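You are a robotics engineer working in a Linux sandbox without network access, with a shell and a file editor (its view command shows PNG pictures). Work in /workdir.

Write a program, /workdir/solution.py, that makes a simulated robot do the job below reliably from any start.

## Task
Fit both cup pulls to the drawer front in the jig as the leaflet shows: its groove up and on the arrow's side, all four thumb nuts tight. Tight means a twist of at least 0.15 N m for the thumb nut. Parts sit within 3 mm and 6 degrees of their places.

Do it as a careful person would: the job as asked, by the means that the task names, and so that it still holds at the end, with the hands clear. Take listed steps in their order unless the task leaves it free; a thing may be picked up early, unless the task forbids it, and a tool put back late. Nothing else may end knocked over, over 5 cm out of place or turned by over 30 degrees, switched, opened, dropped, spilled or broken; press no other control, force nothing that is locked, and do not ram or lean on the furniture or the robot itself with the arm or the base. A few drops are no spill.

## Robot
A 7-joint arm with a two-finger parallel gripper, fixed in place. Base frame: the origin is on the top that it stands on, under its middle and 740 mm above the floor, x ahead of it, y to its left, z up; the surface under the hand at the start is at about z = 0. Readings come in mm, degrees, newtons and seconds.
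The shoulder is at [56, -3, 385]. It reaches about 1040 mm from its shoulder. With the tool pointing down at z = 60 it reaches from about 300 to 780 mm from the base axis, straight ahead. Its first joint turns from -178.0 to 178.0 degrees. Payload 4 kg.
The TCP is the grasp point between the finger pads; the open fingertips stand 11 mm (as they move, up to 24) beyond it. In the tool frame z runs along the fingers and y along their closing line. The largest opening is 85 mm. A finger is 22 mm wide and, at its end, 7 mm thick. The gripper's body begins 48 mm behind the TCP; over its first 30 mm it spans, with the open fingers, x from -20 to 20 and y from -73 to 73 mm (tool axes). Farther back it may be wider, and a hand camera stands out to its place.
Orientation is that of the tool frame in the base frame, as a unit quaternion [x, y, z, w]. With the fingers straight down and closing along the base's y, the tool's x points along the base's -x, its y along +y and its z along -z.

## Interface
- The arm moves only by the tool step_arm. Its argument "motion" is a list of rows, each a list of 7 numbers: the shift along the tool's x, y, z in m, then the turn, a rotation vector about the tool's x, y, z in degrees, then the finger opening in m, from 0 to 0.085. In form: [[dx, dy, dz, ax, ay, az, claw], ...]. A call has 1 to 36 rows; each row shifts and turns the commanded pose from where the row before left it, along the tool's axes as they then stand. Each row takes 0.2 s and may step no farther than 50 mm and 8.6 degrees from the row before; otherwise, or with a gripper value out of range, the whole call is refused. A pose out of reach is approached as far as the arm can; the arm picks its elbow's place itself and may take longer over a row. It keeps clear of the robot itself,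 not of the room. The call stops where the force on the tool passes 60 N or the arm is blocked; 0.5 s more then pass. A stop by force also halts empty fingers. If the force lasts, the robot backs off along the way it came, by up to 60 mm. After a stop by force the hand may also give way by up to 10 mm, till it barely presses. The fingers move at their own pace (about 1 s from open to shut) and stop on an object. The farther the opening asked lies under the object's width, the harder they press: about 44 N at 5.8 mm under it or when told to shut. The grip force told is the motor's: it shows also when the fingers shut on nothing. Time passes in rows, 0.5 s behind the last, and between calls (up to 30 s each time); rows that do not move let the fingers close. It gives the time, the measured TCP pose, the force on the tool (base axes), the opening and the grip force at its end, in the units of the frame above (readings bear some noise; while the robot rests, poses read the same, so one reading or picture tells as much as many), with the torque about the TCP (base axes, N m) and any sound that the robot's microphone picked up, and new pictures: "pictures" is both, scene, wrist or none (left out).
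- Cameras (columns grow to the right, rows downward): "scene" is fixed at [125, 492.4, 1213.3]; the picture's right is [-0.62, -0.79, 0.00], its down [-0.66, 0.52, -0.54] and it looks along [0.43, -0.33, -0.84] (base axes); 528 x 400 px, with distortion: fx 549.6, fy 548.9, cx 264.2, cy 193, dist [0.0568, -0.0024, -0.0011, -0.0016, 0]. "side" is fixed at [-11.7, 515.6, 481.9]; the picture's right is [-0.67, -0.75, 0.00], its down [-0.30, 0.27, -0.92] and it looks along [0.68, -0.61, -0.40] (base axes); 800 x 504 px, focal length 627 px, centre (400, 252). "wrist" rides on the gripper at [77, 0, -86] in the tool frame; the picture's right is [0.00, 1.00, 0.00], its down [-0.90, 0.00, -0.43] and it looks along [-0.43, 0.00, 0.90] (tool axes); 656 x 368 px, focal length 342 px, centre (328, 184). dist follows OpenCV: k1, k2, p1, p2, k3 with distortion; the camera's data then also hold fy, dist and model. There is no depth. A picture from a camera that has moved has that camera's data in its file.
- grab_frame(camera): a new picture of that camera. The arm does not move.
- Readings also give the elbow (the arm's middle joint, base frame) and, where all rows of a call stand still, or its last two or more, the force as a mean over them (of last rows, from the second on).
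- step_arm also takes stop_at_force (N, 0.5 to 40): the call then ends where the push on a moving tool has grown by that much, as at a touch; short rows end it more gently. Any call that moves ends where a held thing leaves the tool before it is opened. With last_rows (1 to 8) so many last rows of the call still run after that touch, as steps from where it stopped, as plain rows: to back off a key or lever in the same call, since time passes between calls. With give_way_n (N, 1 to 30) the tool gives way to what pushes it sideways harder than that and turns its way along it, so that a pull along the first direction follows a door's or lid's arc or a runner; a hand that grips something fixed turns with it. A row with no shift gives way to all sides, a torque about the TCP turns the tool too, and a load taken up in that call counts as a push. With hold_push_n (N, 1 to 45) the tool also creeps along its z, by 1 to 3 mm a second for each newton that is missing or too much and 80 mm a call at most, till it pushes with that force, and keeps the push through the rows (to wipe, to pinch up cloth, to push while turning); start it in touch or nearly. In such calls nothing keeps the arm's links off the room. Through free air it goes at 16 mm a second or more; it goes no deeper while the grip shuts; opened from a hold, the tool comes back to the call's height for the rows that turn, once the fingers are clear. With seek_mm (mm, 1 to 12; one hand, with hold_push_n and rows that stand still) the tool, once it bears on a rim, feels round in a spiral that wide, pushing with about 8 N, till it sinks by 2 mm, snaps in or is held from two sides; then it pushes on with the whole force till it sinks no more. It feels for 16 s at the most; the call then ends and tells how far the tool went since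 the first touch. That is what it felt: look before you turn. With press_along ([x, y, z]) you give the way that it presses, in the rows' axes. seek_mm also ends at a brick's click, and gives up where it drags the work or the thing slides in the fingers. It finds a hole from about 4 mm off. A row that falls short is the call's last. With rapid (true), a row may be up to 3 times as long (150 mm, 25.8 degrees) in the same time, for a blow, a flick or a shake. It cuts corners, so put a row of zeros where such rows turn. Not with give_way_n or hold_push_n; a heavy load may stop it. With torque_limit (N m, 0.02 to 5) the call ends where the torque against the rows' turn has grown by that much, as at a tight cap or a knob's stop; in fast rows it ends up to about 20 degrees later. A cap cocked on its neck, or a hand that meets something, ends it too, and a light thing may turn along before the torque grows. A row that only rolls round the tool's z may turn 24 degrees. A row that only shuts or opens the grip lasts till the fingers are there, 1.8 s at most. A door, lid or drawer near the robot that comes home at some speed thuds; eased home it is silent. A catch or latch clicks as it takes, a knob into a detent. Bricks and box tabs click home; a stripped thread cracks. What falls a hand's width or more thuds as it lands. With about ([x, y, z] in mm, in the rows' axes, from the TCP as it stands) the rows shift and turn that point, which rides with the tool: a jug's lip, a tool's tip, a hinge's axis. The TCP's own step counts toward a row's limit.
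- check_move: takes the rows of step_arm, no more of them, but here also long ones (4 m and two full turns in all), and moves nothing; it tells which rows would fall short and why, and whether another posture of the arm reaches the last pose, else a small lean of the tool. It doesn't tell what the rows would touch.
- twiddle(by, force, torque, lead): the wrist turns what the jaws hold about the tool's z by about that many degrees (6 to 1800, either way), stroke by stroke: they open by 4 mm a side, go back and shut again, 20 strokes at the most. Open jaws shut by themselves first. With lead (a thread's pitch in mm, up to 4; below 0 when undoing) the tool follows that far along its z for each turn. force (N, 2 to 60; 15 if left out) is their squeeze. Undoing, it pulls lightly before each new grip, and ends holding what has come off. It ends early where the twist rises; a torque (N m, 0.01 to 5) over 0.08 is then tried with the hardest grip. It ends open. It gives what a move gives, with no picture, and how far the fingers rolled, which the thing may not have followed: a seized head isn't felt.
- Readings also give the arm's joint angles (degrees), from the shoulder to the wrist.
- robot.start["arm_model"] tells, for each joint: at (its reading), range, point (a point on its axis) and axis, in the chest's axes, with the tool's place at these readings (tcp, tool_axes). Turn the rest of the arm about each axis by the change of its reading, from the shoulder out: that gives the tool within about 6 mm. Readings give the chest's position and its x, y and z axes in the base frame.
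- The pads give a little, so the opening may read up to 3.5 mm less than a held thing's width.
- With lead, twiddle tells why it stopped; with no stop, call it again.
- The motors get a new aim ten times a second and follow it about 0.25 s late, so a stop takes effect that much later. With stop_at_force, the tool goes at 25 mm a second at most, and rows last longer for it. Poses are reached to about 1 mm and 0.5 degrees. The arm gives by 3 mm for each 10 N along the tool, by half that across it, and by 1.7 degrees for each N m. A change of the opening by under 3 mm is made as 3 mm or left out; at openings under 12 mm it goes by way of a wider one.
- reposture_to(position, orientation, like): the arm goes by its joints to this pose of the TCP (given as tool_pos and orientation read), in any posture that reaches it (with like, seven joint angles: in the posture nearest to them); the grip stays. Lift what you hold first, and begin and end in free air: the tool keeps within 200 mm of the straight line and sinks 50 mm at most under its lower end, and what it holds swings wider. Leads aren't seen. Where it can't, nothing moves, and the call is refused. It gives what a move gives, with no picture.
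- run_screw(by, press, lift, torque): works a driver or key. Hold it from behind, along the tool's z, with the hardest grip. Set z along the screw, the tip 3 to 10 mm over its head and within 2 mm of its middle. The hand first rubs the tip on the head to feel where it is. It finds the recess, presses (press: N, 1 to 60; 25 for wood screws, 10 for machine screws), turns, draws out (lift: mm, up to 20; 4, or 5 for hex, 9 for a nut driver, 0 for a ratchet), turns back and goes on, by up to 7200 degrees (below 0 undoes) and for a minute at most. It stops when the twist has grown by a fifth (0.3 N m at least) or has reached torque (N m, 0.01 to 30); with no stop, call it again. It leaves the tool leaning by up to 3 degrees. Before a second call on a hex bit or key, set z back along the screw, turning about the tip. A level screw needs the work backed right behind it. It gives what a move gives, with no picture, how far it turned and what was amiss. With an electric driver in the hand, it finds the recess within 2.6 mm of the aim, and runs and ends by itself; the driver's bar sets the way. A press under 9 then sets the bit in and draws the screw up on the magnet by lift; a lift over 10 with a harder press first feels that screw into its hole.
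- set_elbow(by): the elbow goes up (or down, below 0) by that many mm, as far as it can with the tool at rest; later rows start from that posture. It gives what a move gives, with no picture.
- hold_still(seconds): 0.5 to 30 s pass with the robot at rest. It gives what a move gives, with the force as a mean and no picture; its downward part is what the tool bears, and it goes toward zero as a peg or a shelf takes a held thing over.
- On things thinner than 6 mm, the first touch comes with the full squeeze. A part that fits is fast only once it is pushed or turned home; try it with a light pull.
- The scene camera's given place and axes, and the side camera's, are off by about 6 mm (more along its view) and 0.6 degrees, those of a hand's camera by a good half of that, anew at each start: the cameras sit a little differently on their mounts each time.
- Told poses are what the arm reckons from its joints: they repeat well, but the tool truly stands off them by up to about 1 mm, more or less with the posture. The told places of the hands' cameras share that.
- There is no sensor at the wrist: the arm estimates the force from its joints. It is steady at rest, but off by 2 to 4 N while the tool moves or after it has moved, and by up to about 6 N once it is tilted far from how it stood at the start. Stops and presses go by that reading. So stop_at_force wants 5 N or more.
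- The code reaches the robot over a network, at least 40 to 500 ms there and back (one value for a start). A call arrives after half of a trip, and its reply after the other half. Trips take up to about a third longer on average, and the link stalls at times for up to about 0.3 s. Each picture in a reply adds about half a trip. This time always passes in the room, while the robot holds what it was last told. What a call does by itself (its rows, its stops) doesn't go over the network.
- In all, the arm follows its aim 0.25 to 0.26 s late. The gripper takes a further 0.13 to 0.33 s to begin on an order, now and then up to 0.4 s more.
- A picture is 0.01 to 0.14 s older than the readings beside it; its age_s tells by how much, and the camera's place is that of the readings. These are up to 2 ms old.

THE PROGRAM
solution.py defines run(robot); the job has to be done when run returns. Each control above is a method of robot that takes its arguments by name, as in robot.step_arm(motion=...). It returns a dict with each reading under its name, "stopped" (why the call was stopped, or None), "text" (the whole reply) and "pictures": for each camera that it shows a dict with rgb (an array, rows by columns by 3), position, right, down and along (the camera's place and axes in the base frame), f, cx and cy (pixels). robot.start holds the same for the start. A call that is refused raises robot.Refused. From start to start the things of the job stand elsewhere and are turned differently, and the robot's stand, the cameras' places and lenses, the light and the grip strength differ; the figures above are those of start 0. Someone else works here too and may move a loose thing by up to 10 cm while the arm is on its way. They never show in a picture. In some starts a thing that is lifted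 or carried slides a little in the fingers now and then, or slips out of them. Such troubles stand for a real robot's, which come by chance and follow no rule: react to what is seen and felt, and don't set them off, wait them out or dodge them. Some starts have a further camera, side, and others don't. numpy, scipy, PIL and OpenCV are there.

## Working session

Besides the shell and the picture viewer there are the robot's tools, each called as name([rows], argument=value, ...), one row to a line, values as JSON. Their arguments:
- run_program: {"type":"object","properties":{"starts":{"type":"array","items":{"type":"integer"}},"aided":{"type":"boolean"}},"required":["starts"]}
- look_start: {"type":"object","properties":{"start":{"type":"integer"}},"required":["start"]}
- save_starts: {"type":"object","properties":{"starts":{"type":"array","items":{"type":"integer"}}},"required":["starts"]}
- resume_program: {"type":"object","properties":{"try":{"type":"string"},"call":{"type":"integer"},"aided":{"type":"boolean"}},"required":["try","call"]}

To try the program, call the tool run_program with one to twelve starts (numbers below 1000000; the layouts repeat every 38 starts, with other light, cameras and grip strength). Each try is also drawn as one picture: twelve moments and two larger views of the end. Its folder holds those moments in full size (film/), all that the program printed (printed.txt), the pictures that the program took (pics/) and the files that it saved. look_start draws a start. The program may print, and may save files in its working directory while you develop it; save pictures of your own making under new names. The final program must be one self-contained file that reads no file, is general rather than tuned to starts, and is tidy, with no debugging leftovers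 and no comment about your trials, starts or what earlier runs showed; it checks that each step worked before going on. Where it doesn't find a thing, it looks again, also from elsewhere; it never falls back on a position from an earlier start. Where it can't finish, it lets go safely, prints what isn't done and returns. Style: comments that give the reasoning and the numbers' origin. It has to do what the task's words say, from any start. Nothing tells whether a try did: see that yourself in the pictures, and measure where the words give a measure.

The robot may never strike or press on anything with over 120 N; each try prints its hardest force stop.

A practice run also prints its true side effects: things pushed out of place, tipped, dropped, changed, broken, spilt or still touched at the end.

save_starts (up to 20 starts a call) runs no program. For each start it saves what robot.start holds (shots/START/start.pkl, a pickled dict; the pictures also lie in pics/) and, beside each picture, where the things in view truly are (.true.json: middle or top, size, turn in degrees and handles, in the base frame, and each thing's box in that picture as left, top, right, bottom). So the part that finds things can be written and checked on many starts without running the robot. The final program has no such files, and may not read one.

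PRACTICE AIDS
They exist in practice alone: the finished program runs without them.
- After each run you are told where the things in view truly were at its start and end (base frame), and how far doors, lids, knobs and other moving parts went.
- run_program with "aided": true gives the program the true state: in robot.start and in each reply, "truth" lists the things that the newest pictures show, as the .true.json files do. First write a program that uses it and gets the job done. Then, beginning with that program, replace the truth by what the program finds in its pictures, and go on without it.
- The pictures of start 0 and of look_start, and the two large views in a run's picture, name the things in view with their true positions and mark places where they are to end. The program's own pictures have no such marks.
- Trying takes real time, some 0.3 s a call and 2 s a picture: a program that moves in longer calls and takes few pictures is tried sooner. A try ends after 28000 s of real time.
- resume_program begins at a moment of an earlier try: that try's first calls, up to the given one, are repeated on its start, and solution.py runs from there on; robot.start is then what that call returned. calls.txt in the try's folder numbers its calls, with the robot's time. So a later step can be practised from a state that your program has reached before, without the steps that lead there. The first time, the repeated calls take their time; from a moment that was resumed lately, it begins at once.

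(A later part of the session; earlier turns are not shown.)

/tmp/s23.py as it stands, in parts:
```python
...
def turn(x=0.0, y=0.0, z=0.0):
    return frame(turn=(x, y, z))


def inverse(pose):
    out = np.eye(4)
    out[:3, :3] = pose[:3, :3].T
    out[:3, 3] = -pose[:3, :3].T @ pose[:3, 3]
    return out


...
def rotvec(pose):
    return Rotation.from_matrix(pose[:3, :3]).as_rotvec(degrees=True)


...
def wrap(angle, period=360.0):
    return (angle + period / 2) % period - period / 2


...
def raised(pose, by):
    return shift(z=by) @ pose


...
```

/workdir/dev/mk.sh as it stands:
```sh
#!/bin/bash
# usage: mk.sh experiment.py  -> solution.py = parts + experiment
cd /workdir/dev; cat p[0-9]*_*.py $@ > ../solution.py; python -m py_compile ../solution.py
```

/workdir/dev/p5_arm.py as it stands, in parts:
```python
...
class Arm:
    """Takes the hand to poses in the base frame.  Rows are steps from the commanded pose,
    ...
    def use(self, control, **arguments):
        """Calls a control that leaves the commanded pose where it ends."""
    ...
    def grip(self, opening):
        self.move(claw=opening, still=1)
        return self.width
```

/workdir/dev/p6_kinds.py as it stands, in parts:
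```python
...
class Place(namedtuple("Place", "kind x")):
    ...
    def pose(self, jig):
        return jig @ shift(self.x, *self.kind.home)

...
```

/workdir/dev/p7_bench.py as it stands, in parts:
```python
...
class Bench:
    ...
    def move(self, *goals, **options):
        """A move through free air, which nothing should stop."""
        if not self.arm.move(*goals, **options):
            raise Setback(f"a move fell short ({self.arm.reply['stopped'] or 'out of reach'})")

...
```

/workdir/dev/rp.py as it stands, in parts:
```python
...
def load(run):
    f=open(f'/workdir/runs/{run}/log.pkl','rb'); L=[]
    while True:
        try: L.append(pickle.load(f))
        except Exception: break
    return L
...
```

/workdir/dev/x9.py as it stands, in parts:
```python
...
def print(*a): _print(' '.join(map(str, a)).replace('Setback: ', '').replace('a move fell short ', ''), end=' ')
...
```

run_program(starts=[35,36,37,41,42,44,45,46,48,49,52,55], aided=true)

```text
start 35: the program ran to its end; ended at 1589 s after 325 calls; force stops 0; side effects: none; picture: runs/025_start35/film.png
truly, at the start (base frame, mm): drawer front middle [600.0, -93.0, 27.0], turned -180.0 degrees; copper cup pull middle [865.0, -40.0, 41.0], turned -180.0 degrees; copper cup pull middle [865.0, 75.0, 41.0], turned -180.0 degrees; thick washer middle [365.0, -60.0, 19.0], turned -180.0 degrees; thick washer middle [305.0, -60.0, 19.0], turned -180.0 degrees; thick washer middle [365.0, -5.0, 19.0], turned -180.0 degrees; thick washer middle [305.0, -5.0, 19.0], turned -180.0 degrees; thumb nut middle [376.0, 83.0, 16.0], turned -32.0 degrees; thumb nut middle [305.0, 65.0, 16.0], turned 180.0 degrees; thumb nut middle [359.0, 144.0, 16.0], turned -112.0 degrees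; thumb nut middle [305.0, 125.0, 16.0], turned 180.0 degrees; pull jig middle [600.0, 10.0, 32.0], turned -180.0 degrees; drawer leaflet middle [707.0, -298.0, 133.0], turned 171.0 degrees; drawer project board middle [600.0, 30.0, 19.0], turned -180.0 degrees
truly, at the end (base frame, mm): drawer front middle [600.0, 10.0, 63.0], turned -179.0 degrees; copper cup pull middle [675.0, 10.0, 57.0], turned 179.0 degrees; copper cup pull middle [524.0, 9.0, 57.0], turned 180.0 degrees; thick washer middle [643.0, 4.0, 72.0], turned -172.0 degrees; thick washer middle [493.0, 3.0, 72.0], turned 180.0 degrees; thick washer middle [707.0, 4.0, 72.0], turned -175.0 degrees; thick washer middle [557.0, 3.0, 72.0], turned -171.0 degrees; thumb nut middle [706.0, 4.0, 80.0], turned -68.0 degrees; thumb nut middle [492.0, 4.0, 80.0], turned 140.0 degrees; thumb nut middle [642.0, 4.0, 80.0], turned -168.0 degrees; thumb nut middle [556.0, 3.0, 80.0], turned 135.0 degrees; pull jig middle [600.0, 10.0, 32.0], turned 180.0 degrees; drawer project board middle [600.0, 30.0, 19.0], turned 180.0 degrees
Done.

start 36: the program ran to its end; ended at 1528 s after 310 calls; force stops 0; side effects: none; picture: runs/025_start36/film.png
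truly, at the start (base frame, mm): drawer front middle [600.0, -143.0, 27.0], turned -180.0 degrees; copper cup pull middle [865.0, -90.0, 41.0], turned -180.0 degrees; copper cup pull middle [865.0, 25.0, 41.0], turned -180.0 degrees; thick washer middle [365.0, -110.0, 19.0], turned -180.0 degrees; thick washer middle [305.0, -110.0, 19.0], turned -180.0 degrees; thick washer middle [365.0, -55.0, 19.0], turned -180.0 degrees; thick washer middle [305.0, -55.0, 19.0], turned -180.0 degrees; thumb nut middle [375.0, 33.0, 16.0], turned -35.0 degrees; thumb nut middle [305.0, 15.0, 16.0], turned 180.0 degrees; thumb nut middle [365.0, 75.0, 16.0], turned 180.0 degrees; thumb nut middle [305.0, 75.0, 16.0], turned 180.0 degrees; pull jig middle [600.0, -40.0, 32.0], turned -180.0 degrees; drawer project board middle [600.0, -20.0, 19.0], turned -180.0 degrees; drawer leaflet middle [566.0, -329.0, 133.0], turned 172.0 degrees
truly, at the end (base frame, mm): drawer front middle [601.0, -40.0, 63.0], turned -179.0 degrees; copper cup pull middle [675.0, -40.0, 57.0], turned -180.0 degrees; copper cup pull middle [525.0, -40.0, 57.0], turned 180.0 degrees; thick washer middle [643.0, -46.0, 72.0], turned -174.0 degrees; thick washer middle [493.0, -47.0, 72.0], turned 172.0 degrees; thick washer middle [707.0, -45.0, 72.0], turned -144.0 degrees; thick washer middle [558.0, -47.0, 72.0], turned -159.0 degrees; thumb nut middle [707.0, -46.0, 80.0], turned -15.0 degrees; thumb nut middle [643.0, -46.0, 80.0], turned -127.0 degrees; thumb nut middle [557.0, -46.0, 80.0], turned -158.0 degrees; thumb nut middle [493.0, -46.0, 80.0], turned 138.0 degrees; pull jig middle [600.0, -40.0, 32.0], turned 180.0 degrees; drawer project board middle [600.0, -20.0, 19.0], turned 180.0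 degrees
Setback: a move fell short (stopped in row 8: the held thing left the tool; the commanded pose is now the measured one).
Done.

start 37: the program ran to its end; ended at 1600 s after 343 calls; force stops 0; side effects: none; picture: runs/025_start37/film.png
truly, at the start (base frame, mm): drawer front middle [600.0, -43.0, 27.0], turned -180.0 degrees; copper cup pull middle [865.0, 10.0, 41.0], turned -180.0 degrees; copper cup pull middle [865.0, 125.0, 41.0], turned -180.0 degrees; thick washer middle [365.0, -10.0, 19.0], turned -180.0 degrees; thick washer middle [305.0, -10.0, 19.0], turned -180.0 degrees; thick washer middle [365.0, 45.0, 19.0], turned -180.0 degrees; thick washer middle [305.0, 45.0, 19.0], turned -180.0 degrees; thumb nut middle [365.0, 115.0, 16.0], turned 180.0 degrees; thumb nut middle [305.0, 115.0, 16.0], turned 180.0 degrees; thumb nut middle [365.0, 175.0, 16.0], turned 180.0 degrees; thumb nut middle [305.0, 175.0, 16.0], turned 180.0 degrees; pull jig middle [600.0, 60.0, 32.0], turned -180.0 degrees; drawer project board middle [600.0, 80.0, 19.0], turned -180.0 degrees; drawer leaflet middle [685.0, -264.0, 133.0], turned 175.0 degrees
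truly, at the end (base frame, mm): drawer front middle [600.0, 59.0, 63.0], turned -180.0 degrees; copper cup pull middle [675.0, 60.0, 57.0], turned 180.0 degrees; copper cup pull middle [525.0, 59.0, 57.0], turned -180.0 degrees; thick washer middle [642.0, 53.0, 72.0], turned -164.0 degrees; thick washer middle [494.0, 53.0, 72.0], turned -162.0 degrees; thick washer middle [706.0, 54.0, 72.0], turned -179.0 degrees; thick washer middle [558.0, 53.0, 72.0], turned -164.0 degrees; thumb nut middle [707.0, 54.0, 80.0], turned 137.0 degrees; thumb nut middle [643.0, 54.0, 80.0], turned 139.0 degrees; thumb nut middle [493.0, 53.0, 80.0], turned 151.0 degrees; thumb nut middle [557.0, 53.0, 80.0], turned 123.0 degrees; pull jig middle [600.0, 60.0, 32.0], turned 180.0 degrees; drawer project board middle [600.0, 80.0, 19.0], turned 180.0 degrees
Done.

start 41: the program ran to its end; ended at 1589 s after 321 calls; force stops 0; side effects: none; picture: runs/025_start41/film.png
truly, at the start (base frame, mm): drawer front middle [600.0, -43.0, 27.0], turned -180.0 degrees; copper cup pull middle [865.0, 10.0, 41.0], turned -180.0 degrees; copper cup pull middle [865.0, 125.0, 41.0], turned -180.0 degrees; thick washer middle [365.0, -10.0, 19.0], turned -180.0 degrees; thick washer middle [305.0, -10.0, 19.0], turned -180.0 degrees; thick washer middle [365.0, 45.0, 19.0], turned -180.0 degrees; thick washer middle [305.0, 45.0, 19.0], turned -180.0 degrees; thumb nut middle [365.0, 115.0, 16.0], turned 180.0 degrees; thumb nut middle [305.0, 115.0, 16.0], turned 180.0 degrees; thumb nut middle [365.0, 175.0, 16.0], turned 180.0 degrees; thumb nut middle [305.0, 175.0, 16.0], turned 180.0 degrees; pull jig middle [600.0, 60.0, 32.0], turned -180.0 degrees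; drawer project board middle [600.0, 80.0, 19.0], turned -180.0 degrees
truly, at the end (base frame, mm): drawer front middle [600.0, 60.0, 63.0], turned -180.0 degrees; copper cup pull middle [675.0, 61.0, 57.0], turned 180.0 degrees; copper cup pull middle [525.0, 60.0, 57.0], turned 179.0 degrees; thick washer middle [643.0, 55.0, 72.0], turned -166.0 degrees; thick washer middle [493.0, 55.0, 72.0], turned -167.0 degrees; thick washer middle [707.0, 55.0, 72.0], turned 170.0 degrees; thick washer middle [557.0, 54.0, 72.0], turned 138.0 degrees; thumb nut middle [707.0, 55.0, 80.0], turned 141.0 degrees; thumb nut middle [557.0, 54.0, 80.0], turned 134.0 degrees; thumb nut middle [643.0, 55.0, 80.0], turned 120.0 degrees; thumb nut middle [493.0, 54.0, 80.0], turned 119.0 degrees; pull jig middle [600.0, 60.0, 32.0], turned 180.0 degrees; drawer project board middle [600.0, 80.0, 19.0], turned 180.0 degrees
Setback: a move fell short (stopped in row 2: the held thing left the tool; the commanded pose is now the measured one).
Done.

start 42: the program ran to its end; ended at 1543 s after 322 calls; force stops 0; side effects: none; picture: runs/025_start42/film.png
truly, at the start (base frame, mm): drawer front middle [600.0, -193.0, 27.0], turned -180.0 degrees; copper cup pull middle [865.0, -140.0, 41.0], turned -180.0 degrees; copper cup pull middle [865.0, -25.0, 41.0], turned -180.0 degrees; thick washer middle [365.0, -160.0, 19.0], turned -180.0 degrees; thick washer middle [305.0, -160.0, 19.0], turned -180.0 degrees; thick washer middle [365.0, -105.0, 19.0], turned -180.0 degrees; thick washer middle [305.0, -105.0, 19.0], turned -180.0 degrees; thumb nut middle [365.0, -35.0, 16.0], turned 180.0 degrees; thumb nut middle [305.0, -35.0, 16.0],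 turned 180.0 degrees; thumb nut middle [365.0, 25.0, 16.0], turned 180.0 degrees; thumb nut middle [305.0, 25.0, 16.0], turned 180.0 degrees; drawer leaflet middle [596.0, -401.0, 133.0], turned 160.0 degrees; pull jig middle [600.0, -90.0, 32.0], turned -180.0 degrees
truly, at the end (base frame, mm): drawer front middle [601.0, -90.0, 63.0], turned -180.0 degrees; copper cup pull middle [675.0, -90.0, 57.0], turned 179.0 degrees; copper cup pull middle [525.0, -90.0, 57.0], turned 180.0 degrees; thick washer middle [643.0, -97.0, 72.0], turned -176.0 degrees; thick washer middle [494.0, -96.0, 72.0], turned 166.0 degrees; thick washer middle [707.0, -97.0, 72.0], turned -173.0 degrees; thick washer middle [558.0, -97.0, 72.0], turned 162.0 degrees; thumb nut middle [643.0, -96.0, 80.0], turned 154.0 degrees; thumb nut middle [557.0, -97.0, 80.0], turned 152.0 degrees; thumb nut middle [707.0, -96.0, 80.0], turned 154.0 degrees; thumb nut middle [493.0, -96.0, 80.0], turned 136.0 degrees; pull jig middle [600.0, -90.0, 32.0], turned 180.0 degrees; drawer project board middle [600.0, -70.0, 19.0], turned 180.0 degrees
Setback: a move fell short (stopped in row 4: the held thing left the tool; the commanded pose is now the measured one).
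Done.

start 44: the program ran to its end; ended at 1587 s after 304 calls; force stops 0; side effects: none; picture: runs/025_start44/film.png
truly, at the start (base frame, mm): drawer front middle [600.0, -43.0, 27.0], turned -180.0 degrees; copper cup pull middle [865.0, 10.0, 41.0], turned -180.0 degrees; copper cup pull middle [865.0, 125.0, 41.0], turned -180.0 degrees; thick washer middle [365.0, -10.0, 19.0], turned -180.0 degrees; thick washer middle [305.0, -10.0, 19.0], turned -180.0 degrees; thick washer middle [365.0, 45.0, 19.0], turned -180.0 degrees; thick washer middle [305.0, 45.0, 19.0], turned -180.0 degrees; thumb nut middle [365.0, 115.0, 16.0], turned 180.0 degrees; thumb nut middle [305.0, 115.0, 16.0], turned 180.0 degrees; thumb nut middle [357.0, 167.0, 16.0], turned -13.0 degrees; thumb nut middle [305.0, 175.0, 16.0], turned 180.0 degrees; pull jig middle [600.0, 60.0, 32.0], turned -180.0 degrees; drawer project board middle [600.0, 80.0, 19.0], turned -180.0 degrees; drawer leaflet middle [662.0, -225.0, 133.0], turned -177.0 degrees
truly, at the end (base frame, mm): drawer front middle [601.0, 60.0, 63.0], turned 180.0 degrees; copper cup pull middle [675.0, 60.0, 57.0], turned 179.0 degrees; copper cup pull middle [525.0, 61.0, 57.0], turned 180.0 degrees; thick washer middle [643.0, 54.0, 72.0], turned 179.0 degrees; thick washer middle [493.0, 55.0, 72.0], turned -162.0 degrees; thick washer middle [707.0, 53.0, 72.0], turned 157.0 degrees; thick washer middle [557.0, 54.0, 72.0], turned -165.0 degrees; thumb nut middle [707.0, 53.0, 80.0], turned 129.0 degrees; thumb nut middle [493.0, 55.0, 80.0], turned 144.0 degrees; thumb nut middle [643.0, 54.0, 80.0], turned -64.0 degrees; thumb nut middle [557.0, 54.0, 80.0], turned 142.0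 degrees; pull jig middle [600.0, 60.0, 32.0], turned 180.0 degrees; drawer project board middle [600.0, 80.0, 19.0], turned 180.0 degrees
Setback: the thumb nut at +107 mm along the jig hasn't come tight.
Done.

start 45: the program ran to its end; ended at 1233 s after 236 calls; force stops 0; side effects: none; picture: runs/025_start45/film.png
truly, at the start (base frame, mm): drawer front middle [600.0, -143.0, 27.0], turned -180.0 degrees; copper cup pull middle [865.0, -90.0, 41.0], turned -180.0 degrees; copper cup pull middle [865.0, 25.0, 41.0], turned -180.0 degrees; thick washer middle [365.0, -110.0, 19.0], turned -180.0 degrees; thick washer middle [305.0, -110.0, 19.0], turned -180.0 degrees; thick washer middle [365.0, -55.0, 19.0], turned -180.0 degrees; thick washer middle [305.0, -55.0, 19.0], turned -180.0 degrees; thumb nut middle [365.0, 15.0, 16.0], turned 180.0 degrees; thumb nut middle [305.0, 15.0, 16.0], turned 180.0 degrees; thumb nut middle [365.0, 75.0, 16.0], turned 180.0 degrees; thumb nut middle [305.0, 75.0, 16.0], turned 180.0 degrees; pull jig middle [600.0, -40.0, 32.0], turned -180.0 degrees
truly, at the end (base frame, mm): drawer front middle [600.0, -40.0, 63.0], turned 180.0 degrees; copper cup pull middle [675.0, -40.0, 57.0], turned 179.0 degrees; copper cup pull middle [525.0, -40.0, 57.0], turned 180.0 degrees; thick washer middle [643.0, -46.0, 72.0], turned 179.0 degrees; thick washer middle [493.0, -45.0, 72.0], turned 179.0 degrees; thick washer middle [707.0, -47.0, 72.0], turned 179.0 degrees; thick washer middle [557.0, -46.0, 72.0], turned -178.0 degrees; thumb nut middle [365.0, 15.0, 16.0], turned 180.0 degrees; thumb nut middle [305.0, 15.0, 16.0], turned 180.0 degrees; thumb nut middle [706.0, -47.0, 80.0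], turned 130.0 degrees; thumb nut middle [305.0, 75.0, 16.0], turned 180.0 degrees; pull jig middle [600.0, -40.0, 32.0], turned 180.0 degrees; drawer project board middle [600.0, -20.0, 19.0], turned 180.0 degrees
Setback: the thumb nut at +107 mm along the jig hasn't come tight.
Setback: the thumb nut at +107 mm along the jig hasn't come tight.
Setback: the thumb nut at +107 mm along the jig hasn't come tight.
Setback: the thumb nut at +107 mm along the jig hasn't come tight.
Setback: the thumb nut at +107 mm along the jig hasn't come tight.
Setback: the thumb nut at +107 mm along the jig hasn't come tight.
Stopped: 6 tries have failed.
Not done: 3 x thumb nut to fit, 4 x thumb nut to tighten.

start 46: the program ran to its end; ended at 1513 s after 298 calls; force stops 0; side effects: none; picture: runs/025_start46/film.png
truly, at the start (base frame, mm): drawer front middle [650.0, -193.0, 27.0], turned -180.0 degrees; copper cup pull middle [915.0, -140.0, 41.0], turned -180.0 degrees; copper cup pull middle [915.0, -25.0, 41.0], turned -180.0 degrees; thick washer middle [415.0, -160.0, 19.0], turned -180.0 degrees; thick washer middle [355.0, -160.0, 19.0], turned -180.0 degrees; thick washer middle [415.0, -105.0, 19.0], turned -180.0 degrees; thick washer middle [355.0, -105.0, 19.0], turned -180.0 degrees; thumb nut middle [415.0, -35.0, 16.0], turned 180.0 degrees; thumb nut middle [355.0, -35.0, 16.0], turned 180.0 degrees; thumb nut middle [415.0, 25.0, 16.0], turned 180.0 degrees; thumb nut middle [355.0, 25.0, 16.0], turned 180.0 degrees
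truly, at the end (base frame, mm): drawer front middle [650.0, -91.0, 63.0], turned -180.0 degrees; copper cup pull middle [725.0, -90.0, 57.0], turned 180.0 degrees; copper cup pull middle [575.0, -91.0, 57.0], turned 180.0 degrees; thick washer middle [693.0, -96.0, 72.0], turned -158.0 degrees; thick washer middle [543.0, -97.0, 72.0], turned 165.0 degrees; thick washer middle [757.0, -97.0, 72.0], turned -180.0 degrees; thick washer middle [607.0, -97.0, 72.0], turned 166.0 degrees; thumb nut middle [757.0, -96.0, 80.0], turned 149.0 degrees; thumb nut middle [607.0, -97.0, 80.0], turned 154.0 degrees; thumb nut middle [693.0, -96.0, 80.0], turned 152.0 degrees; thumb nut middle [543.0, -96.0, 80.0], turned 136.0 degrees; pull jig middle [650.0, -90.0, 32.0], turned 180.0 degrees; drawer project board middle [650.0, -70.0, 19.0], turned 180.0 degrees
Done.

start 48: the program ran to its end; ended at 1494 s after 292 calls; force stops 0; side effects: none; picture: runs/025_start48/film.png
truly, at the start (base frame, mm): drawer front middle [600.0, -193.0, 27.0], turned -180.0 degrees; copper cup pull middle [865.0, -140.0, 41.0], turned -180.0 degrees; copper cup pull middle [865.0, -25.0, 41.0], turned -180.0 degrees; thick washer middle [365.0, -160.0, 19.0], turned -180.0 degrees; thick washer middle [305.0, -160.0, 19.0], turned -180.0 degrees; thick washer middle [365.0, -105.0, 19.0], turned -180.0 degrees; thick washer middle [305.0, -105.0, 19.0], turned -180.0 degrees; thumb nut middle [382.0, -18.0, 16.0], turned 133.0 degrees; thumb nut middle [305.0, -35.0, 16.0], turned 180.0 degrees; thumb nut middle [365.0, 25.0, 16.0], turned 180.0 degrees; thumb nut middle [305.0, 25.0, 16.0], turned 180.0 degrees; drawer leaflet middle [682.0, -400.0,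 133.0], turned 170.0 degrees
truly, at the end (base frame, mm): drawer front middle [600.0, -91.0, 63.0], turned -180.0 degrees; copper cup pull middle [674.0, -91.0, 57.0], turned 180.0 degrees; copper cup pull middle [525.0, -90.0, 57.0], turned 179.0 degrees; thick washer middle [643.0, -96.0, 72.0], turned -172.0 degrees; thick washer middle [493.0, -97.0, 72.0], turned 174.0 degrees; thick washer middle [707.0, -96.0, 72.0], turned 172.0 degrees; thick washer middle [557.0, -97.0, 72.0], turned 165.0 degrees; thumb nut middle [706.0, -97.0, 80.0], turned 89.0 degrees; thumb nut middle [557.0, -97.0, 80.0], turned 176.0 degrees; thumb nut middle [642.0, -96.0, 80.0], turned 130.0 degrees; thumb nut middle [493.0, -96.0, 80.0], turned 138.0 degrees; pull jig middle [600.0, -90.0, 32.0], turned 180.0 degrees; drawer project board middle [600.0, -70.0, 19.0], turned 180.0 degrees
Done.

start 49: the program ran to its end; ended at 1512 s after 300 calls; force stops 0; side effects: none; picture: runs/025_start49/film.png
truly, at the start (base frame, mm): drawer front middle [650.0, -193.0, 27.0], turned -180.0 degrees; copper cup pull middle [915.0, -140.0, 41.0], turned -180.0 degrees; copper cup pull middle [915.0, -25.0, 41.0], turned -180.0 degrees; thick washer middle [415.0, -160.0, 19.0], turned -180.0 degrees; thick washer middle [355.0, -160.0, 19.0], turned -180.0 degrees; thick washer middle [415.0, -105.0, 19.0], turned -180.0 degrees; thick washer middle [355.0, -105.0, 19.0], turned -180.0 degrees; thumb nut middle [428.0, -44.0, 16.0], turned -107.0 degrees; thumb nut middle [355.0, -35.0, 16.0], turned 180.0 degrees; thumb nut middle [415.0, 25.0, 16.0], turned 180.0 degrees; thumb nut middle [367.0, 29.0, 16.0], turned -78.0 degrees
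truly, at the end (base frame, mm): drawer front middle [650.0, -90.0, 63.0], turned 180.0 degrees; copper cup pull middle [724.0, -90.0, 57.0], turned 179.0 degrees; copper cup pull middle [574.0, -89.0, 57.0], turned 180.0 degrees; thick washer middle [693.0, -95.0, 72.0], turned 165.0 degrees; thick washer middle [543.0, -95.0, 72.0], turned 163.0 degrees; thick washer middle [757.0, -96.0, 72.0], turned 168.0 degrees; thick washer middle [607.0, -96.0, 72.0], turned 165.0 degrees; thumb nut middle [542.0, -95.0, 80.0], turned -133.0 degrees; thumb nut middle [692.0, -96.0, 80.0], turned 143.0 degrees; thumb nut middle [756.0, -97.0, 80.0], turned 137.0 degrees; thumb nut middle [606.0, -96.0, 80.0], turned -112.0 degrees; pull jig middle [650.0, -90.0, 32.0], turned 180.0 degrees; drawer project board middle [650.0, -70.0, 19.0], turned 180.0 degrees
Done.

start 52: the program ran to its end; ended at 1502 s after 295 calls; force stops 0; side effects: none; picture: runs/025_start52/film.png
truly, at the start (base frame, mm): drawer front middle [600.0, -143.0, 27.0], turned -180.0 degrees; copper cup pull middle [865.0, -90.0, 41.0], turned -180.0 degrees; copper cup pull middle [865.0, 25.0, 41.0], turned -180.0 degrees; thick washer middle [365.0, -110.0, 19.0], turned -180.0 degrees; thick washer middle [305.0, -110.0, 19.0], turned -180.0 degrees; thick washer middle [365.0, -55.0, 19.0], turned -180.0 degrees; thick washer middle [305.0, -55.0, 19.0], turned -180.0 degrees; thumb nut middle [365.0, 15.0, 16.0], turned 180.0 degrees; thumb nut middle [305.0, 15.0, 16.0], turned 180.0 degrees; thumb nut middle [365.0, 75.0, 16.0], turned 180.0 degrees; thumb nut middle [305.0, 75.0, 16.0], turned 180.0 degrees; drawer leaflet middle [473.0, -364.0, 133.0],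 turned -162.0 degrees; pull jig middle [600.0, -40.0, 32.0], turned -180.0 degrees
truly, at the end (base frame, mm): drawer front middle [600.0, -40.0, 63.0], turned -180.0 degrees; copper cup pull middle [675.0, -40.0, 57.0], turned 180.0 degrees; copper cup pull middle [524.0, -40.0, 57.0], turned 180.0 degrees; thick washer middle [643.0, -46.0, 72.0], turned 180.0 degrees; thick washer middle [493.0, -46.0, 72.0], turned -176.0 degrees; thick washer middle [707.0, -45.0, 72.0], turned 180.0 degrees; thick washer middle [557.0, -46.0, 72.0], turned 179.0 degrees; thumb nut middle [707.0, -46.0, 80.0], turned 153.0 degrees; thumb nut middle [556.0, -46.0, 80.0], turned 142.0 degrees; thumb nut middle [643.0, -46.0, 80.0], turned 140.0 degrees; thumb nut middle [492.0, -46.0, 80.0], turned 134.0 degrees; pull jig middle [600.0, -40.0, 32.0], turned 180.0 degrees; drawer project board middle [600.0, -20.0, 19.0], turned 180.0 degrees
Done.

start 55: the program ran to its end; ended at 1772 s after 319 calls; force stops 0; side effects: none; picture: runs/025_start55/film.png
truly, at the start (base frame, mm): drawer front middle [650.0, -193.0, 27.0], turned -180.0 degrees; copper cup pull middle [915.0, -140.0, 41.0], turned -180.0 degrees; copper cup pull middle [915.0, -25.0, 41.0], turned -180.0 degrees; thick washer middle [415.0, -160.0, 19.0], turned -180.0 degrees; thick washer middle [355.0, -160.0, 19.0], turned -180.0 degrees; thick washer middle [415.0, -105.0, 19.0], turned -180.0 degrees; thick washer middle [355.0, -105.0, 19.0], turned -180.0 degrees; thumb nut middle [415.0, -35.0, 16.0], turned 180.0 degrees; thumb nut middle [355.0, -35.0, 16.0], turned 180.0 degrees; thumb nut middle [399.0, 36.0, 16.0], turned -154.0 degrees; thumb nut middle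 [342.0, 23.0, 16.0], turned -19.0 degrees; pull jig middle [650.0, -90.0, 32.0], turned -180.0 degrees; drawer project board middle [650.0, -70.0, 19.0], turned -180.0 degrees; drawer leaflet middle [745.0, -400.0, 133.0], turned -175.0 degrees
truly, at the end (base frame, mm): drawer front middle [651.0, -89.0, 63.0], turned 179.0 degrees; copper cup pull middle [725.0, -90.0, 57.0], turned 179.0 degrees; copper cup pull middle [575.0, -89.0, 57.0], turned 180.0 degrees; thick washer middle [693.0, -96.0, 72.0], turned 169.0 degrees; thick washer middle [543.0, -94.0, 72.0], turned 170.0 degrees; thick washer middle [757.0, -97.0, 72.0], turned 174.0 degrees; thick washer middle [607.0, -95.0, 72.0], turned 162.0 degrees; thumb nut middle [756.0, -97.0, 80.0], turned 137.0 degrees; thumb nut middle [543.0, -95.0, 80.0], turned 145.0 degrees; thumb nut middle [692.0, -96.0, 80.0], turned 165.0 degrees; thumb nut middle [607.0, -95.0, 80.0], turned -54.0 degrees; pull jig middle [650.0, -90.0, 32.0], turned 180.0 degrees; drawer project board middle [650.0, -70.0, 19.0], turned 180.0 degrees
Setback: the thumb nut at +107 mm along the jig hasn't come tight.
Done.
```

```bash
cd /workdir; grep -h -A1 twiddle runs/025_start45/trace.txt | cut -c1-260 | head -40; echo; for s in 44 55; do grep -h "twiddle\|SETB" runs/025_start$s/trace.txt | cut -c1-200; echo; done; cat /tmp/ps2.txt
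```

```text
#176  twiddle 900.0 None
#179  twiddle 900.0 None
#182  twiddle 900.0 None
#185  twiddle 155.0 None
#189 measure nut (706.3 -47.2 86.2|0.1 0.2 0.7) true 706 -46 80 y145 t0
--
#194  twiddle 720.0 None
#198 measure nut (707.0 -47.1 86.3|0.1 2.4 -1.6) true 707 -47 80 y141 t0
--
#203  twiddle 720.0 None
#207 measure nut (706.7 -47.2 86.3|-0.0 0.6 -0.7) true 707 -47 80 y138 t0
--
#212  twiddle 720.0 None
#216 measure nut (706.4 -47.4 86.2|0.1 0.5 -0.6) true 706 -47 80 y135 t0
--
#221  twiddle 720.0 None
#225 measure nut (706.7 -47.4 86.0|0.3 0.7 -1.2) true 707 -47 80 y132 t0
--
#230  twiddle 720.0 None
#234 measure nut (706.2 -47.4 85.7|0.1 0.9 -0.6) true 706 -47 80 y130 t0

#157  twiddle 900.0 None
#160  twiddle 900.0 None
#163  twiddle 607.0 None
#166  twiddle 192.0 None
#170 SETBACK the thumb nut at +107 mm along the jig hasn't come tight
#175  twiddle 50.0 the twist at the wrist rose to the torque asked for
#201  twiddle 900.0 None
#204  twiddle 900.0 None
#207  twiddle 422.0 the twist at the wrist rose to the torque asked for
#233  twiddle 900.0 None
#236  twiddle 900.0 None
#239  twiddle 398.0 the twist at the wrist rose to the torque asked for
#264  twiddle 900.0 None
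#267  twiddle 900.0 None
#270  twiddle 355.0 the twist at the wrist rose to the torque asked for
#277  twiddle 291.0 the twist at the wrist rose to the torque asked for
#284  twiddle 11.0 the twist at the wrist rose to the torque asked for
#291  twiddle 45.0 the twist at the wrist rose to the torque asked for
#298  twiddle 39.0 the twist at the wrist rose to the torque asked for

#174  twiddle 900.0 None
#177  twiddle 900.0 None
#180  twiddle 409.0 the twist at the wrist rose to the torque asked for
#205  twiddle 900.0 None
#208  twiddle 900.0 None
#211  twiddle 403.0 the twist at the wrist rose to the torque asked for
#235  twiddle 900.0 None
#238  twiddle 900.0 None
#241  twiddle 522.0 the twist at the wrist rose to the torque asked for
#264  twiddle 900.0 None
#267  twiddle 900.0 None
#270  twiddle 398.0 the twist at the wrist rose to the torque asked for
#277  twiddle 666.0 None
#280  twiddle 54.0 None
#284 SETBACK the thumb nut at +107 mm along the jig hasn't come tight
#289  twiddle 2.0 the twist at the wrist rose to the torque asked for
#296  twiddle 593.0 None
#299  twiddle 29.0 the twist at the wrist rose to the torque asked for
#306  twiddle 45.0 the twist at the wrist rose to the torque asked for
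#313  twiddle 49.0 the twist at the wrist rose to the torque asked for

34 (np.float64(0.6842186627826221), np.float64(0.48884381338742394))
L 52.5 0.700 0.511
a 42.7 0.703 0.530
h 22.5 0.706 0.539
h 23.0 0.708 0.513
b 39 0.708 0.518
b 40 0.709 0.519
t 2.6 0.710 0.537
t 2.2 0.715 0.530
0 {'t': 2.2, 'L': 52.5, 'c': 4.5, 'c2': 0.01, 'a': 42.7, 'b': 40, 'h': 23.0, 'y0': 20, 'e': 1, 'f': 1}
a 43.4 0.717 0.542
h 22.5 0.718 0.539
1 {'t': 2.2, 'L': 52.5, 'c': 4.5, 'c2': 0.01, 'a': 43.400000000000006, 'b': 40, 'h': 22.5, 'y0': 20, 'e': 1, 'f': 1}
2 {'t': 2.2, 'L': 52.5, 'c': 4.5, 'c2': 0.01, 'a': 43.400000000000006, 'b': 40, 'h': 22.5, 'y0': 20, 'e': 1, 'f': 1}
[('18', 54, 43, np.float64(0.62)), ('20', 72, 132, np.float64(0.67)), ('21', 29, 62, np.float64(0.63)), ('21', 42, 25, np.float64(0.58)), ('22', 82, 30, np.float64(0.63)), ('22', 92, 29, np.float64(0.6)), ('23', 79, 64, np.float64(0.54)), ('23', 81, 64, np.float64(0.57)), ('23', 15, 1, np.float64(0.72)), ('23', 27, 18, np.float64(0.66)), ('23', 55, 1, np.float64(0.75)), ('33', 16, 1, np.float64(0.7)), ('33', 29, 15, np.float64(0.7)), ('33', 78, 26, np.float64(0.57)), ('33', 98, 29, np.float64(0.6)), ('34', 50, 25, np.float64(0.72)), ('34', 62, 7, np.float64(0.67)), ('18', 56, 116, np.float64(0.64))]
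```

```bash
cd /workdir/dev; cat tw2.py; cat > t21.py <<'E'
from rp import load
import sys
L=load(sys.argv[1])
for i in map(int,sys.argv[2:]):
    n,kw,r=L[i]; print(i,n,kw if n=='twiddle' else ''); print('   ',r['text'].replace('\n',' | ')[:620])
E
python t21.py 025_start45 182 185 193 194 203; python t21.py 025_start55 277 280 289 | cut -c1-420; grep -c heard ../runs/025_start*/trace.txt; grep -h heard ../runs/025_start{44,45,55}/trace.txt
```

```text
from rp import *
for run in sys.argv[1:]:
    L=load(run); print(run)
    def nut(i,step,p):
        while 0<i<len(L):
            T=[t for t in L[i][2].get('truth',[]) if 'nut' in t['name'] and np.hypot(*(np.array(t['centre'][:2])-p[:2]))<6]
            if L[i][2].get('pictures') and T: return '%s/%.0f'%(T[0]['centre'][2],T[0]['yaw'])
            i+=step
    out=[]
    for i,(n,k,r) in enumerate(L):
        if n=='twiddle' and 'refused' not in r:
            p=np.array(r['tool_pos']); s=r['stopped'] or ''
            out.append('x%.0f z%.1f %d%s%s'%(p[0],L[i-1][2]['tool_pos'][2],r['fingers rolled'],'T' if 'asked' in s else s[:60],' [%s>%s]'%(nut(i,-1,p),nut(i,1,p)) if s or k['by']<900 else ''))
    print('  '+' | '.join(out))
182 twiddle {'by': 900.0, 'lead': 0.8, 'torque': 0.25, 'force': 40.0}
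    time: 736.0 | tool_pos: [706.8, -46.7, 101.1] | orientation: [-0.579, 0.815, -0.001, 0.003] | contact_force: [-0.6, 0.3, 0.8] | mean force: [-0.67, 0.28, 0.76] | torque: [0.06, 0.04, 0.05] | grip_width: 32.9 | gripper_force: 0.0 | joint angles: [4.9, 64.6, 22.5, 57.9, -23.4, 61.1, -92.3] | elbow: [440.0, 27.1, 563.1] | chest position: [0.1, 0.1, 385.0] | chest axes: [[1.0, 0.0, 0.0], [0.0, 1.0, 0.0], [0.0, 0.0, 1.0]] | fingers rolled: 900.0 | strokes: 6
185 twiddle {'by': 155.13507299283992, 'lead': 0.8, 'torque': 0.25, 'force': 40.0}
    time: 755.5 | tool_pos: [705.7, -46.3, 100.6] | orientation: [0.744, -0.668, -0.003, 0.003] | contact_force: [-1.5, 2.0, 0.9] | mean force: [-0.89, 1.79, 0.72] | torque: [-0.22, 0.0, -0.13] | grip_width: 32.9 | gripper_force: 0.0 | joint angles: [3.2, 64.6, 18.3, 56.8, -18.7, 61.6, -69.7] | elbow: [441.0, 15.0, 564.0] | chest position: [0.1, 0.1, 385.0] | chest axes: [[1.0, 0.0, 0.0], [0.0, 1.0, 0.0], [0.0, 0.0, 1.0]] | fingers rolled: 155.0 | strokes: 2
193 step_arm 
    time: 785.5 | tool_pos: [706.7, -47.2, 100.1] | orientation: [0.816, 0.578, 0.001, -0.001] | contact_force: [1.1, 1.3, 0.9] | torque: [-0.06, 0.2, 0.04] | grip_width: 30.7 | gripper_force: 0.0 | joint angles: [-9.8, 65.0, -13.7, 56.3, 14.3, 60.2, 67.3] | elbow: [434.1, -69.9, 563.9] | joints allow a turn about the tool's z of: [280.0, -120.0] | chest position: [0.1, 0.1, 385.0] | chest axes: [[1.0, 0.0, 0.0], [0.0, 1.0, 0.0], [0.0, 0.0, 1.0]]
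194 twiddle {'by': 720.0, 'lead': 0.8, 'torque': 0.25, 'force': 40.0}
    time: 846.2 | tool_pos: [707.1, -46.9, 98.2] | orientation: [-0.582, 0.813, -0.003, 0.002] | contact_force: [-0.6, 1.0, 0.9] | mean force: [-0.53, 1.03, 0.83] | torque: [-0.08, -0.11, -0.15] | grip_width: 32.4 | gripper_force: 0.1 | joint angles: [5.1, 64.8, 22.8, 58.0, -23.7, 60.8, -91.8] | elbow: [440.9, 28.2, 561.0] | chest position: [0.1, 0.1, 385.0] | chest axes: [[1.0, 0.0, 0.0], [0.0, 1.0, 0.0], [0.0, 0.0, 1.0]] | fingers rolled: 720.0 | strokes: 5
203 twiddle {'by': 720.0, 'lead': 0.8, 'torque': 0.25, 'force': 40.0}
    time: 937.4 | tool_pos: [706.8, -47.0, 100.2] | orientation: [-0.581, 0.814, -0.002, 0.003] | contact_force: [-0.2, 2.0, 0.4] | mean force: [-0.11, 1.98, 0.5] | torque: [-0.11, 0.04, -0.16] | grip_width: 32.9 | gripper_force: 0.0 | joint angles: [5.0, 64.6, 22.8, 58.1, -23.7, 60.9, -91.7] | elbow: [440.0, 26.8, 563.1] | chest position: [0.1, 0.1, 385.0] | chest axes: [[1.0, 0.0, 0.0], [0.0, 1.0, 0.0], [0.0, 0.0, 1.0]] | fingers rolled: 720.0 | strokes: 5
277 twiddle {'by': 720.0, 'lead': 0.8, 'torque': 0.25, 'force': 40.0}
    time: 1521.9 | tool_pos: [756.9, -97.0, 97.2] | orientation: [0.864, -0.503, -0.005, -0.004] | contact_force: [0.3, -0.6, -2.1] | mean force: [0.24, -0.61, -1.94] | torque: [0.07, -0.15, 0.04] | grip_width: 33.1 | gripper_force: 0.1 | joint angles: [-6.6, 74.1, 7.1, 33.2, -7.8, 73.3, -49.6] | elbow: [462.0, -52.0, 499.1] | chest position: [-0.1, 0.3, 384.7] | chest axes: [[1.0, 0.0, 0.0], [0.0, 1.0, 0.0], [0.0, 0
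280 twiddle {'by': 54.0, 'lead': 0.8, 'torque': 0.25, 'force': 40.0}
    time: 1543.8 | tool_pos: [756.2, -96.7, 96.5] | orientation: [0.999, 0.049, 0.0, 0.0] | contact_force: [-0.1, 0.7, -1.3] | mean force: [-0.06, 0.69, -1.5] | torque: [-0.1, -0.16, 0.01] | grip_width: 32.4 | gripper_force: 0.0 | joint angles: [-8.5, 73.8, -1.7, 34.2, 1.7, 72.1, 13.1] | elbow: [459.2, -65.0, 503.1] | chest position: [-0.1, 0.3, 384.7] | chest axes: [[1.0, 0.0, 0.0], [0.0, 1.0, 0.0], [0.0, 0.0, 1.0]]
289 twiddle {'by': 720.0, 'lead': 0.8, 'torque': 0.25, 'force': 40.0}
    time: 1583.3 | tool_pos: [756.7, -96.0, 98.4] | orientation: [0.875, 0.483, -0.002, 0.0] | contact_force: [0.0, 0.3, -1.0] | mean force: [0.04, 0.31, -1.16] | torque: [0.0, 0.03, 0.08] | grip_width: 33.5 | gripper_force: 0.1 | joint angles: [-9.6, 74.2, -7.1, 33.3, 7.3, 72.9, 63.3] | elbow: [458.0, -73.0, 499.8] | chest position: [-0.1, 0.3, 384.7] | chest axes: [[1.0, 0.0, 0.0], [0.0, 1.0, 0.0], [0.0, 0.0, 1.0]]
../runs/025_start35/trace.txt:0
../runs/025_start36/trace.txt:0
../runs/025_start37/trace.txt:0
../runs/025_start41/trace.txt:0
../runs/025_start42/trace.txt:0
../runs/025_start44/trace.txt:0
../runs/025_start45/trace.txt:0
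../runs/025_start46/trace.txt:0
../runs/025_start48/trace.txt:0
../runs/025_start49/trace.txt:0
../runs/025_start52/trace.txt:0
../runs/025_start55/trace.txt:0
```

```bash
cd /workdir/dev; cat > t22.py <<'E'
from rp import load
import sys,glob,numpy as np
for run in sorted(r.split('/')[-1] for r in glob.glob('/workdir/runs/02[35]_start*')):
    L=load(run); g=max(r.get('gripper_force',0) or 0 for n,k,r in L if 'gripper_force' in r)
    print(run,'grip %.0f'%g,' '.join('%d%s'%(r['fingers rolled'],'T' if 'asked' in (r['stopped'] or '') else 'S' if r['stopped'] else '') for n,k,r in L if n=='twiddle' and r['fingers rolled']!=900))
E
python t22.py
```

```text
023_start24 grip 42 382T 376T 360T 370T 1T 2T 2T 2T
023_start25 grip 24 608T 620T 410T 371T 469T 720 720 401T 474T 821 96 320T
023_start26 grip 34 382T 376T 386T 370T 1T 12T 2T 21T
023_start27 grip 44 366T 386T 370T 380T 2T 2T 2T 2T
023_start28 grip 44 366T 361T 370T 379T 2T 2T 2T 2T
023_start29 grip 36 366T 361T 370T 380T 2T 21T 2T 1T
023_start30 grip 28 409T 403T 388T 587 45T 30T 39T 50T 49T
023_start32 grip 40 366T 361T 370T 380T 15T 2T 2T 2T
025_start35 grip 42 366T 360T 370T 380T 2T 17T 13T 2T
025_start36 grip 37 367T 386T 370T 380T 2T 2T 2T 2T
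025_start37 grip 42 366T 361T 370T 380T 2T 2T 2T 2T
025_start41 grip 29 400T 386T 370T 380T 2T 2T 21T 2T
025_start42 grip 33 367T 360T 370T 380T 1T 2T 17T 2T
025_start44 grip 26 607 192 50T 422T 398T 355T 291T 11T 45T 39T
025_start45 grip 21 155 720 720 720 720 720
025_start46 grip 42 382T 377T 360T 370T 1T 2T 2T 2T
025_start48 grip 34 366T 394T 370T 380T 21T 11T 22T 1T
025_start49 grip 24 382T 404T 388T 370T 1T 29T 1T 29T
025_start52 grip 43 366T 361T 370T 380T 2T 2T 2T 1T
025_start55 grip 26 409T 403T 522T 398T 666 54 2T 593 29T 45T 49T
```

```bash
cd /workdir/dev; sed -n 1,200p /workdir/runs/025_start45/calls.txt | sed -n 176,190p | cut -c1-110; cat > x10.py <<'E'

def run(robot):
    arm = Arm(robot); arm.claw = 31; start = arm.aim; out = open('exp.txt', 'w')
    def P(*a): print(*a, file=out, flush=True)
    def nut():
        T = [t for t in arm.reply.get('truth', []) if 'nut' in t['name'] and np.hypot(*(np.array(t['centre'][:2]) - arm.pose[:2, 3])) < 8]
        return T and T[0]['yaw']
    def roll(): return rotvec(inverse(start) @ arm.pose)[2]
    def show(tag): P(tag, 'roll %.1f' % roll(), 'nut', nut(), 'tz', arm.reply['torque'][2], 'w', arm.width, 'g', arm.reply['gripper_force'], (arm.reply['stopped'] or '')[:150])
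    def home():
        arm.grip(31)
        gone = 150 + wrap(roll() - 150); z = arm.pose[2, 3] - start[2, 3]
        up = raised(start, z + 22)
        arm.move(raised(arm.pose, 22), up @ turn(z=gone / 2), up, step=8); arm.move(raised(start, z), step=5, still=2, pictures='wrist')
    arm.use('twiddle', by=325.0, lead=0.8, torque=0.25, force=40.0); home(); show('home')
    for lim in (0.03, 0.06, 0.1):
        arm.move(arm.aim @ turn(z=12), step=3, torque_limit=lim); show('open lim %.2f' % lim)
        arm.move(arm.aim @ turn(z=-12), step=3, still=2); show(' back')
    arm.grip(0); arm.move(still=2, pictures='wrist'); show('shut')
    for k in range(22):
        arm.move(arm.aim @ turn(z=4), pictures='wrist'); show('step')
    arm.grip(31); arm.move(still=2, pictures='wrist'); show('opened')
    home()
    for step in (2, 8):
        for lim in (0.12, 0.16, 0.2, 0.25):
            arm.grip(0); arm.move(arm.aim @ turn(z=16), step=step, torque_limit=lim, pictures='wrist'); show('shut step %d lim %.2f' % (step, lim))
            arm.grip(31); show(' opened'); arm.move(raised(start, arm.pose[2, 3] - start[2, 3]), step=8, still=1)
    for force, tq in ((40, 0.15), (40, 0.18), (40, 0.21), (8, 0.18), (8, 0.25), (15, 0.18)):
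        r = arm.use('twiddle', by=140.0, lead=0.8, torque=tq, force=float(force)); s = r['stopped']; n = r['fingers rolled']; home(); show('twiddle f%d t%.2f rolled %d %s' % (force, tq, n, s))
    arm.grip(0)
    for k in range(14):
        arm.move(arm.aim @ turn(z=-3), pictures='wrist'); show('undo')
    arm.grip(31); show('opened')
E
./mk.sh x10.py
```

```text
176 582.3 s twiddle
177 588.6 s step_arm
178 590.6 s step_arm
179 656.0 s twiddle
180 662.3 s step_arm
181 664.3 s step_arm
182 736.0 s twiddle
183 742.3 s step_arm
184 744.3 s step_arm
185 755.5 s twiddle
186 760.9 s step_arm
187 762.0 s step_arm
188 766.0 s step_arm
189 769.8 s step_arm
190 774.8 s step_arm
```

resume_program(try="025_start45", call=181, aided=true)

```text
start 45: the program ran to its end; ended at 931 s after 111 calls; force stops 0; side effects: none; picture: runs/026_start45/film.png
truly, at the start (base frame, mm): drawer front middle [600.0, -143.0, 27.0], turned -180.0 degrees; copper cup pull middle [865.0, -90.0, 41.0], turned -180.0 degrees; copper cup pull middle [865.0, 25.0, 41.0], turned -180.0 degrees; thick washer middle [365.0, -110.0, 19.0], turned -180.0 degrees; thick washer middle [305.0, -110.0, 19.0], turned -180.0 degrees; thick washer middle [365.0, -55.0, 19.0], turned -180.0 degrees; thick washer middle [305.0, -55.0, 19.0], turned -180.0 degrees; thumb nut middle [365.0, 15.0, 16.0], turned 180.0 degrees; thumb nut middle [305.0, 15.0, 16.0], turned 180.0 degrees; thumb nut middle [365.0, 75.0, 16.0], turned 180.0 degrees; thumb nut middle [305.0, 75.0, 16.0], turned 180.0 degrees; pull jig middle [600.0, -40.0, 32.0], turned -180.0 degrees
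truly, at the end (base frame, mm): drawer front middle [600.0, -40.0, 63.0], turned -179.0 degrees; copper cup pull middle [674.0, -40.0, 57.0], turned -180.0 degrees; copper cup pull middle [524.0, -40.0, 57.0], turned -180.0 degrees; thick washer middle [643.0, -46.0, 72.0], turned 180.0 degrees; thick washer middle [492.0, -47.0, 72.0], turned -180.0 degrees; thick washer middle [707.0, -46.0, 72.0], turned -180.0 degrees; thick washer middle [557.0, -47.0, 72.0], turned -179.0 degrees; thumb nut middle [365.0, 15.0, 16.0], turned 180.0 degrees; thumb nut middle [305.0, 15.0, 16.0], turned 180.0 degrees; thumb nut middle [706.0, -46.0, 80.0], turned 155.0 degrees; thumb nut middle [305.0, 75.0, 16.0], turned 180.0 degrees; pull jig middle [600.0, -40.0, 32.0], turned 180.0 degrees; drawer project board middle [600.0, -20.0, 19.0], turned 180.0 degrees; drawer leaflet middle [569.0, -350.0, 133.0], turned -175.0 degrees
```

```bash
cd /workdir; cat runs/026_start45/exp.txt | cut -c1-230
```

```text
home roll 0.5 nut -150.0 tz 0.0 w 32.9 g 0.2 
open lim 0.03 roll 3.7 nut -150.0 tz 0.09 w 32.9 g 0.1 stopped in row 3: the torque grew by the amount asked; the commanded pose is now the measured one
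 back roll -8.1 nut -150.0 tz -0.15 w 32.9 g 0.1 
open lim 0.06 roll 1.0 nut -150.0 tz -0.11 w 32.9 g 0.0 stopped in row 4: the torque grew by the amount asked; the commanded pose is now the measured one
 back roll -11.0 nut -150.0 tz -0.01 w 32.9 g 0.0 
open lim 0.10 roll 0.8 nut -150.0 tz -0.12 w 32.9 g 0.0 
 back roll -11.1 nut -150.0 tz 0.02 w 32.9 g 0.0 
shut roll -11.1 nut -150.0 tz 0.01 w 21.6 g 20.8 
step roll -7.1 nut -154.0 tz -0.01 w 21.6 g 21.1 
step roll -3.1 nut -158.0 tz -0.02 w 21.6 g 20.6 
step roll 0.7 nut -162.0 tz -0.05 w 21.6 g 20.9 
step roll 4.7 nut -166.0 tz -0.12 w 21.6 g 20.6 
step roll 8.9 nut -170.0 tz -0.06 w 21.6 g 20.4 
step roll 12.9 nut -174.0 tz 0.0 w 21.6 g 20.7 
step roll 16.7 nut -176.0 tz -0.08 w 21.6 g 21.3 
step roll 20.8 nut -178.0 tz -0.08 w 21.6 g 20.7 
step roll 24.6 nut 179.0 tz -0.08 w 21.1 g 20.7 
step roll 28.8 nut 175.0 tz -0.03 w 21.1 g 20.4 
step roll 32.7 nut 172.0 tz -0.03 w 21.1 g 20.8 
step roll 36.5 nut 169.0 tz 0.03 w 21.1 g 21.1 
step roll 40.4 nut 165.0 tz 0.0 w 21.1 g 20.7 
step roll 44.5 nut 162.0 tz 0.03 w 21.1 g 20.6 
step roll 48.4 nut 159.0 tz 0.08 w 21.1 g 21.1 
step roll 52.5 nut 156.0 tz 0.0 w 21.1 g 20.7 
step roll 56.6 nut 153.0 tz -0.06 w 21.6 g 21.1 
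step roll 60.5 nut 151.0 tz 0.04 w 21.6 g 20.6 
step roll 64.6 nut 150.0 tz 0.03 w 22.1 g 20.9 
step roll 68.5 nut 150.0 tz -0.08 w 22.1 g 21.2 
step roll 72.4 nut 150.0 tz -0.05 w 22.1 g 21.2 
step roll 76.7 nut 150.0 tz -0.03 w 22.1 g 21.3 
opened roll 76.8 nut 150.0 tz -0.09 w 30.7 g 0.0 
shut step 2 lim 0.12 roll 0.4 nut 150.0 tz -0.03 w 21.6 g 21.1 stopped in row 2: the torque grew by the amount asked; the commanded pose is now the measured one
 opened roll 0.4 nut 150.0 tz -0.02 w 30.7 g 0.0 
shut step 2 lim 0.16 roll 0.4 nut 150.0 tz -0.01 w 21.6 g 20.8 stopped in row 2: the torque grew by the amount asked; the commanded pose is now the measured one
 opened roll 0.4 nut 150.0 tz -0.09 w 30.7 g 0.0 
shut step 2 lim 0.20 roll 1.4 nut 150.0 tz 0.04 w 21.6 g 20.8 stopped in row 3: the torque grew by the amount asked; the commanded pose is now the measured one
 opened roll 1.4 nut 150.0 tz 0.07 w 30.7 g 0.1 
shut step 2 lim 0.25 roll 15.5 nut 149.0 tz -0.03 w 22.1 g 20.9 
 opened roll 15.6 nut 149.0 tz -0.13 w 31.2 g 0.1 
shut step 8 lim 0.12 roll 1.2 nut 149.0 tz -0.16 w 21.6 g 21.1 stopped in row 2: the torque grew by the amount asked; the commanded pose is now the measured one
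 opened roll 1.2 nut 149.0 tz -0.14 w 30.7 g 0.0 
shut step 8 lim 0.16 roll 1.5 nut 149.0 tz -0.12 w 21.6 g 20.6 stopped in row 2: the torque grew by the amount asked; the commanded pose is now the measured one
 opened roll 1.5 nut 149.0 tz -0.11 w 30.7 g 0.0 
shut step 8 lim 0.20 roll 2.8 nut 149.0 tz 0.01 w 21.6 g 20.8 stopped in row 2: the torque grew by the amount asked; the commanded pose is now the measured one
 opened roll 2.8 nut 149.0 tz 0.04 w 30.7 g 0.0 
shut step 8 lim 0.25 roll 15.8 nut 149.0 tz 0.02 w 22.1 g 20.6 
 opened roll 15.7 nut 149.0 tz -0.05 w 31.2 g 0.0 
twiddle f40 t0.15 rolled 2 the twist at the wrist rose to the torque asked for roll 0.2 nut 149.0 tz 0.07 w 32.9 g 0.0 
twiddle f40 t0.18 rolled 23 the twist at the wrist rose to the torque asked for roll 0.1 nut 148.0 tz -0.05 w 32.9 g 0.1 
twiddle f40 t0.21 rolled 59 the twist at the wrist rose to the torque asked for roll 0.0 nut 147.0 tz -0.05 w 32.9 g 0.0 
twiddle f8 t0.18 rolled 2 the twist at the wrist rose to the torque asked for roll 0.0 nut 147.0 tz -0.07 w 32.9 g 0.1 
twiddle f8 t0.25 rolled 140 None roll 0.2 nut 145.0 tz -0.03 w 32.9 g 0.0 
twiddle f15 t0.18 rolled 2 the twist at the wrist rose to the torque asked for roll 0.1 nut 145.0 tz -0.1 w 32.9 g 0.0 
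undo roll -2.5 nut 146.0 tz -0.18 w 21.1 g 20.4 
undo roll -5.7 nut 147.0 tz -0.33 w 21.6 g 21.0 
undo roll -8.4 nut 147.0 tz -0.2 w 21.6 g 21.0 
undo roll -11.6 nut 147.0 tz -0.2 w 22.1 g 20.7 
undo roll -14.7 nut 148.0 tz -0.25 w 22.1 g 20.8 
undo roll -17.8 nut 148.0 tz -0.13 w 22.1 g 21.1 
undo roll -20.8 nut 148.0 tz -0.11 w 22.1 g 20.5 
undo roll -23.8 nut 148.0 tz -0.13 w 22.1 g 20.8 
undo roll -26.8 nut 148.0 tz 0.01 w 21.6 g 20.6 
undo roll -30.0 nut 148.0 tz -0.06 w 21.6 g 20.9 
undo roll -32.8 nut 148.0 tz -0.16 w 21.1 g 20.5 
undo roll -35.5 nut 149.0 tz -0.22 w 21.6 g 20.5 
undo roll -38.6 nut 151.0 tz -0.23 w 21.6 g 20.3 
undo roll -41.7 nut 154.0 tz -0.16 w 21.6 g 20.5 
opened roll -42.0 nut 155.0 tz -0.05 w 30.7 g 0.0 
```

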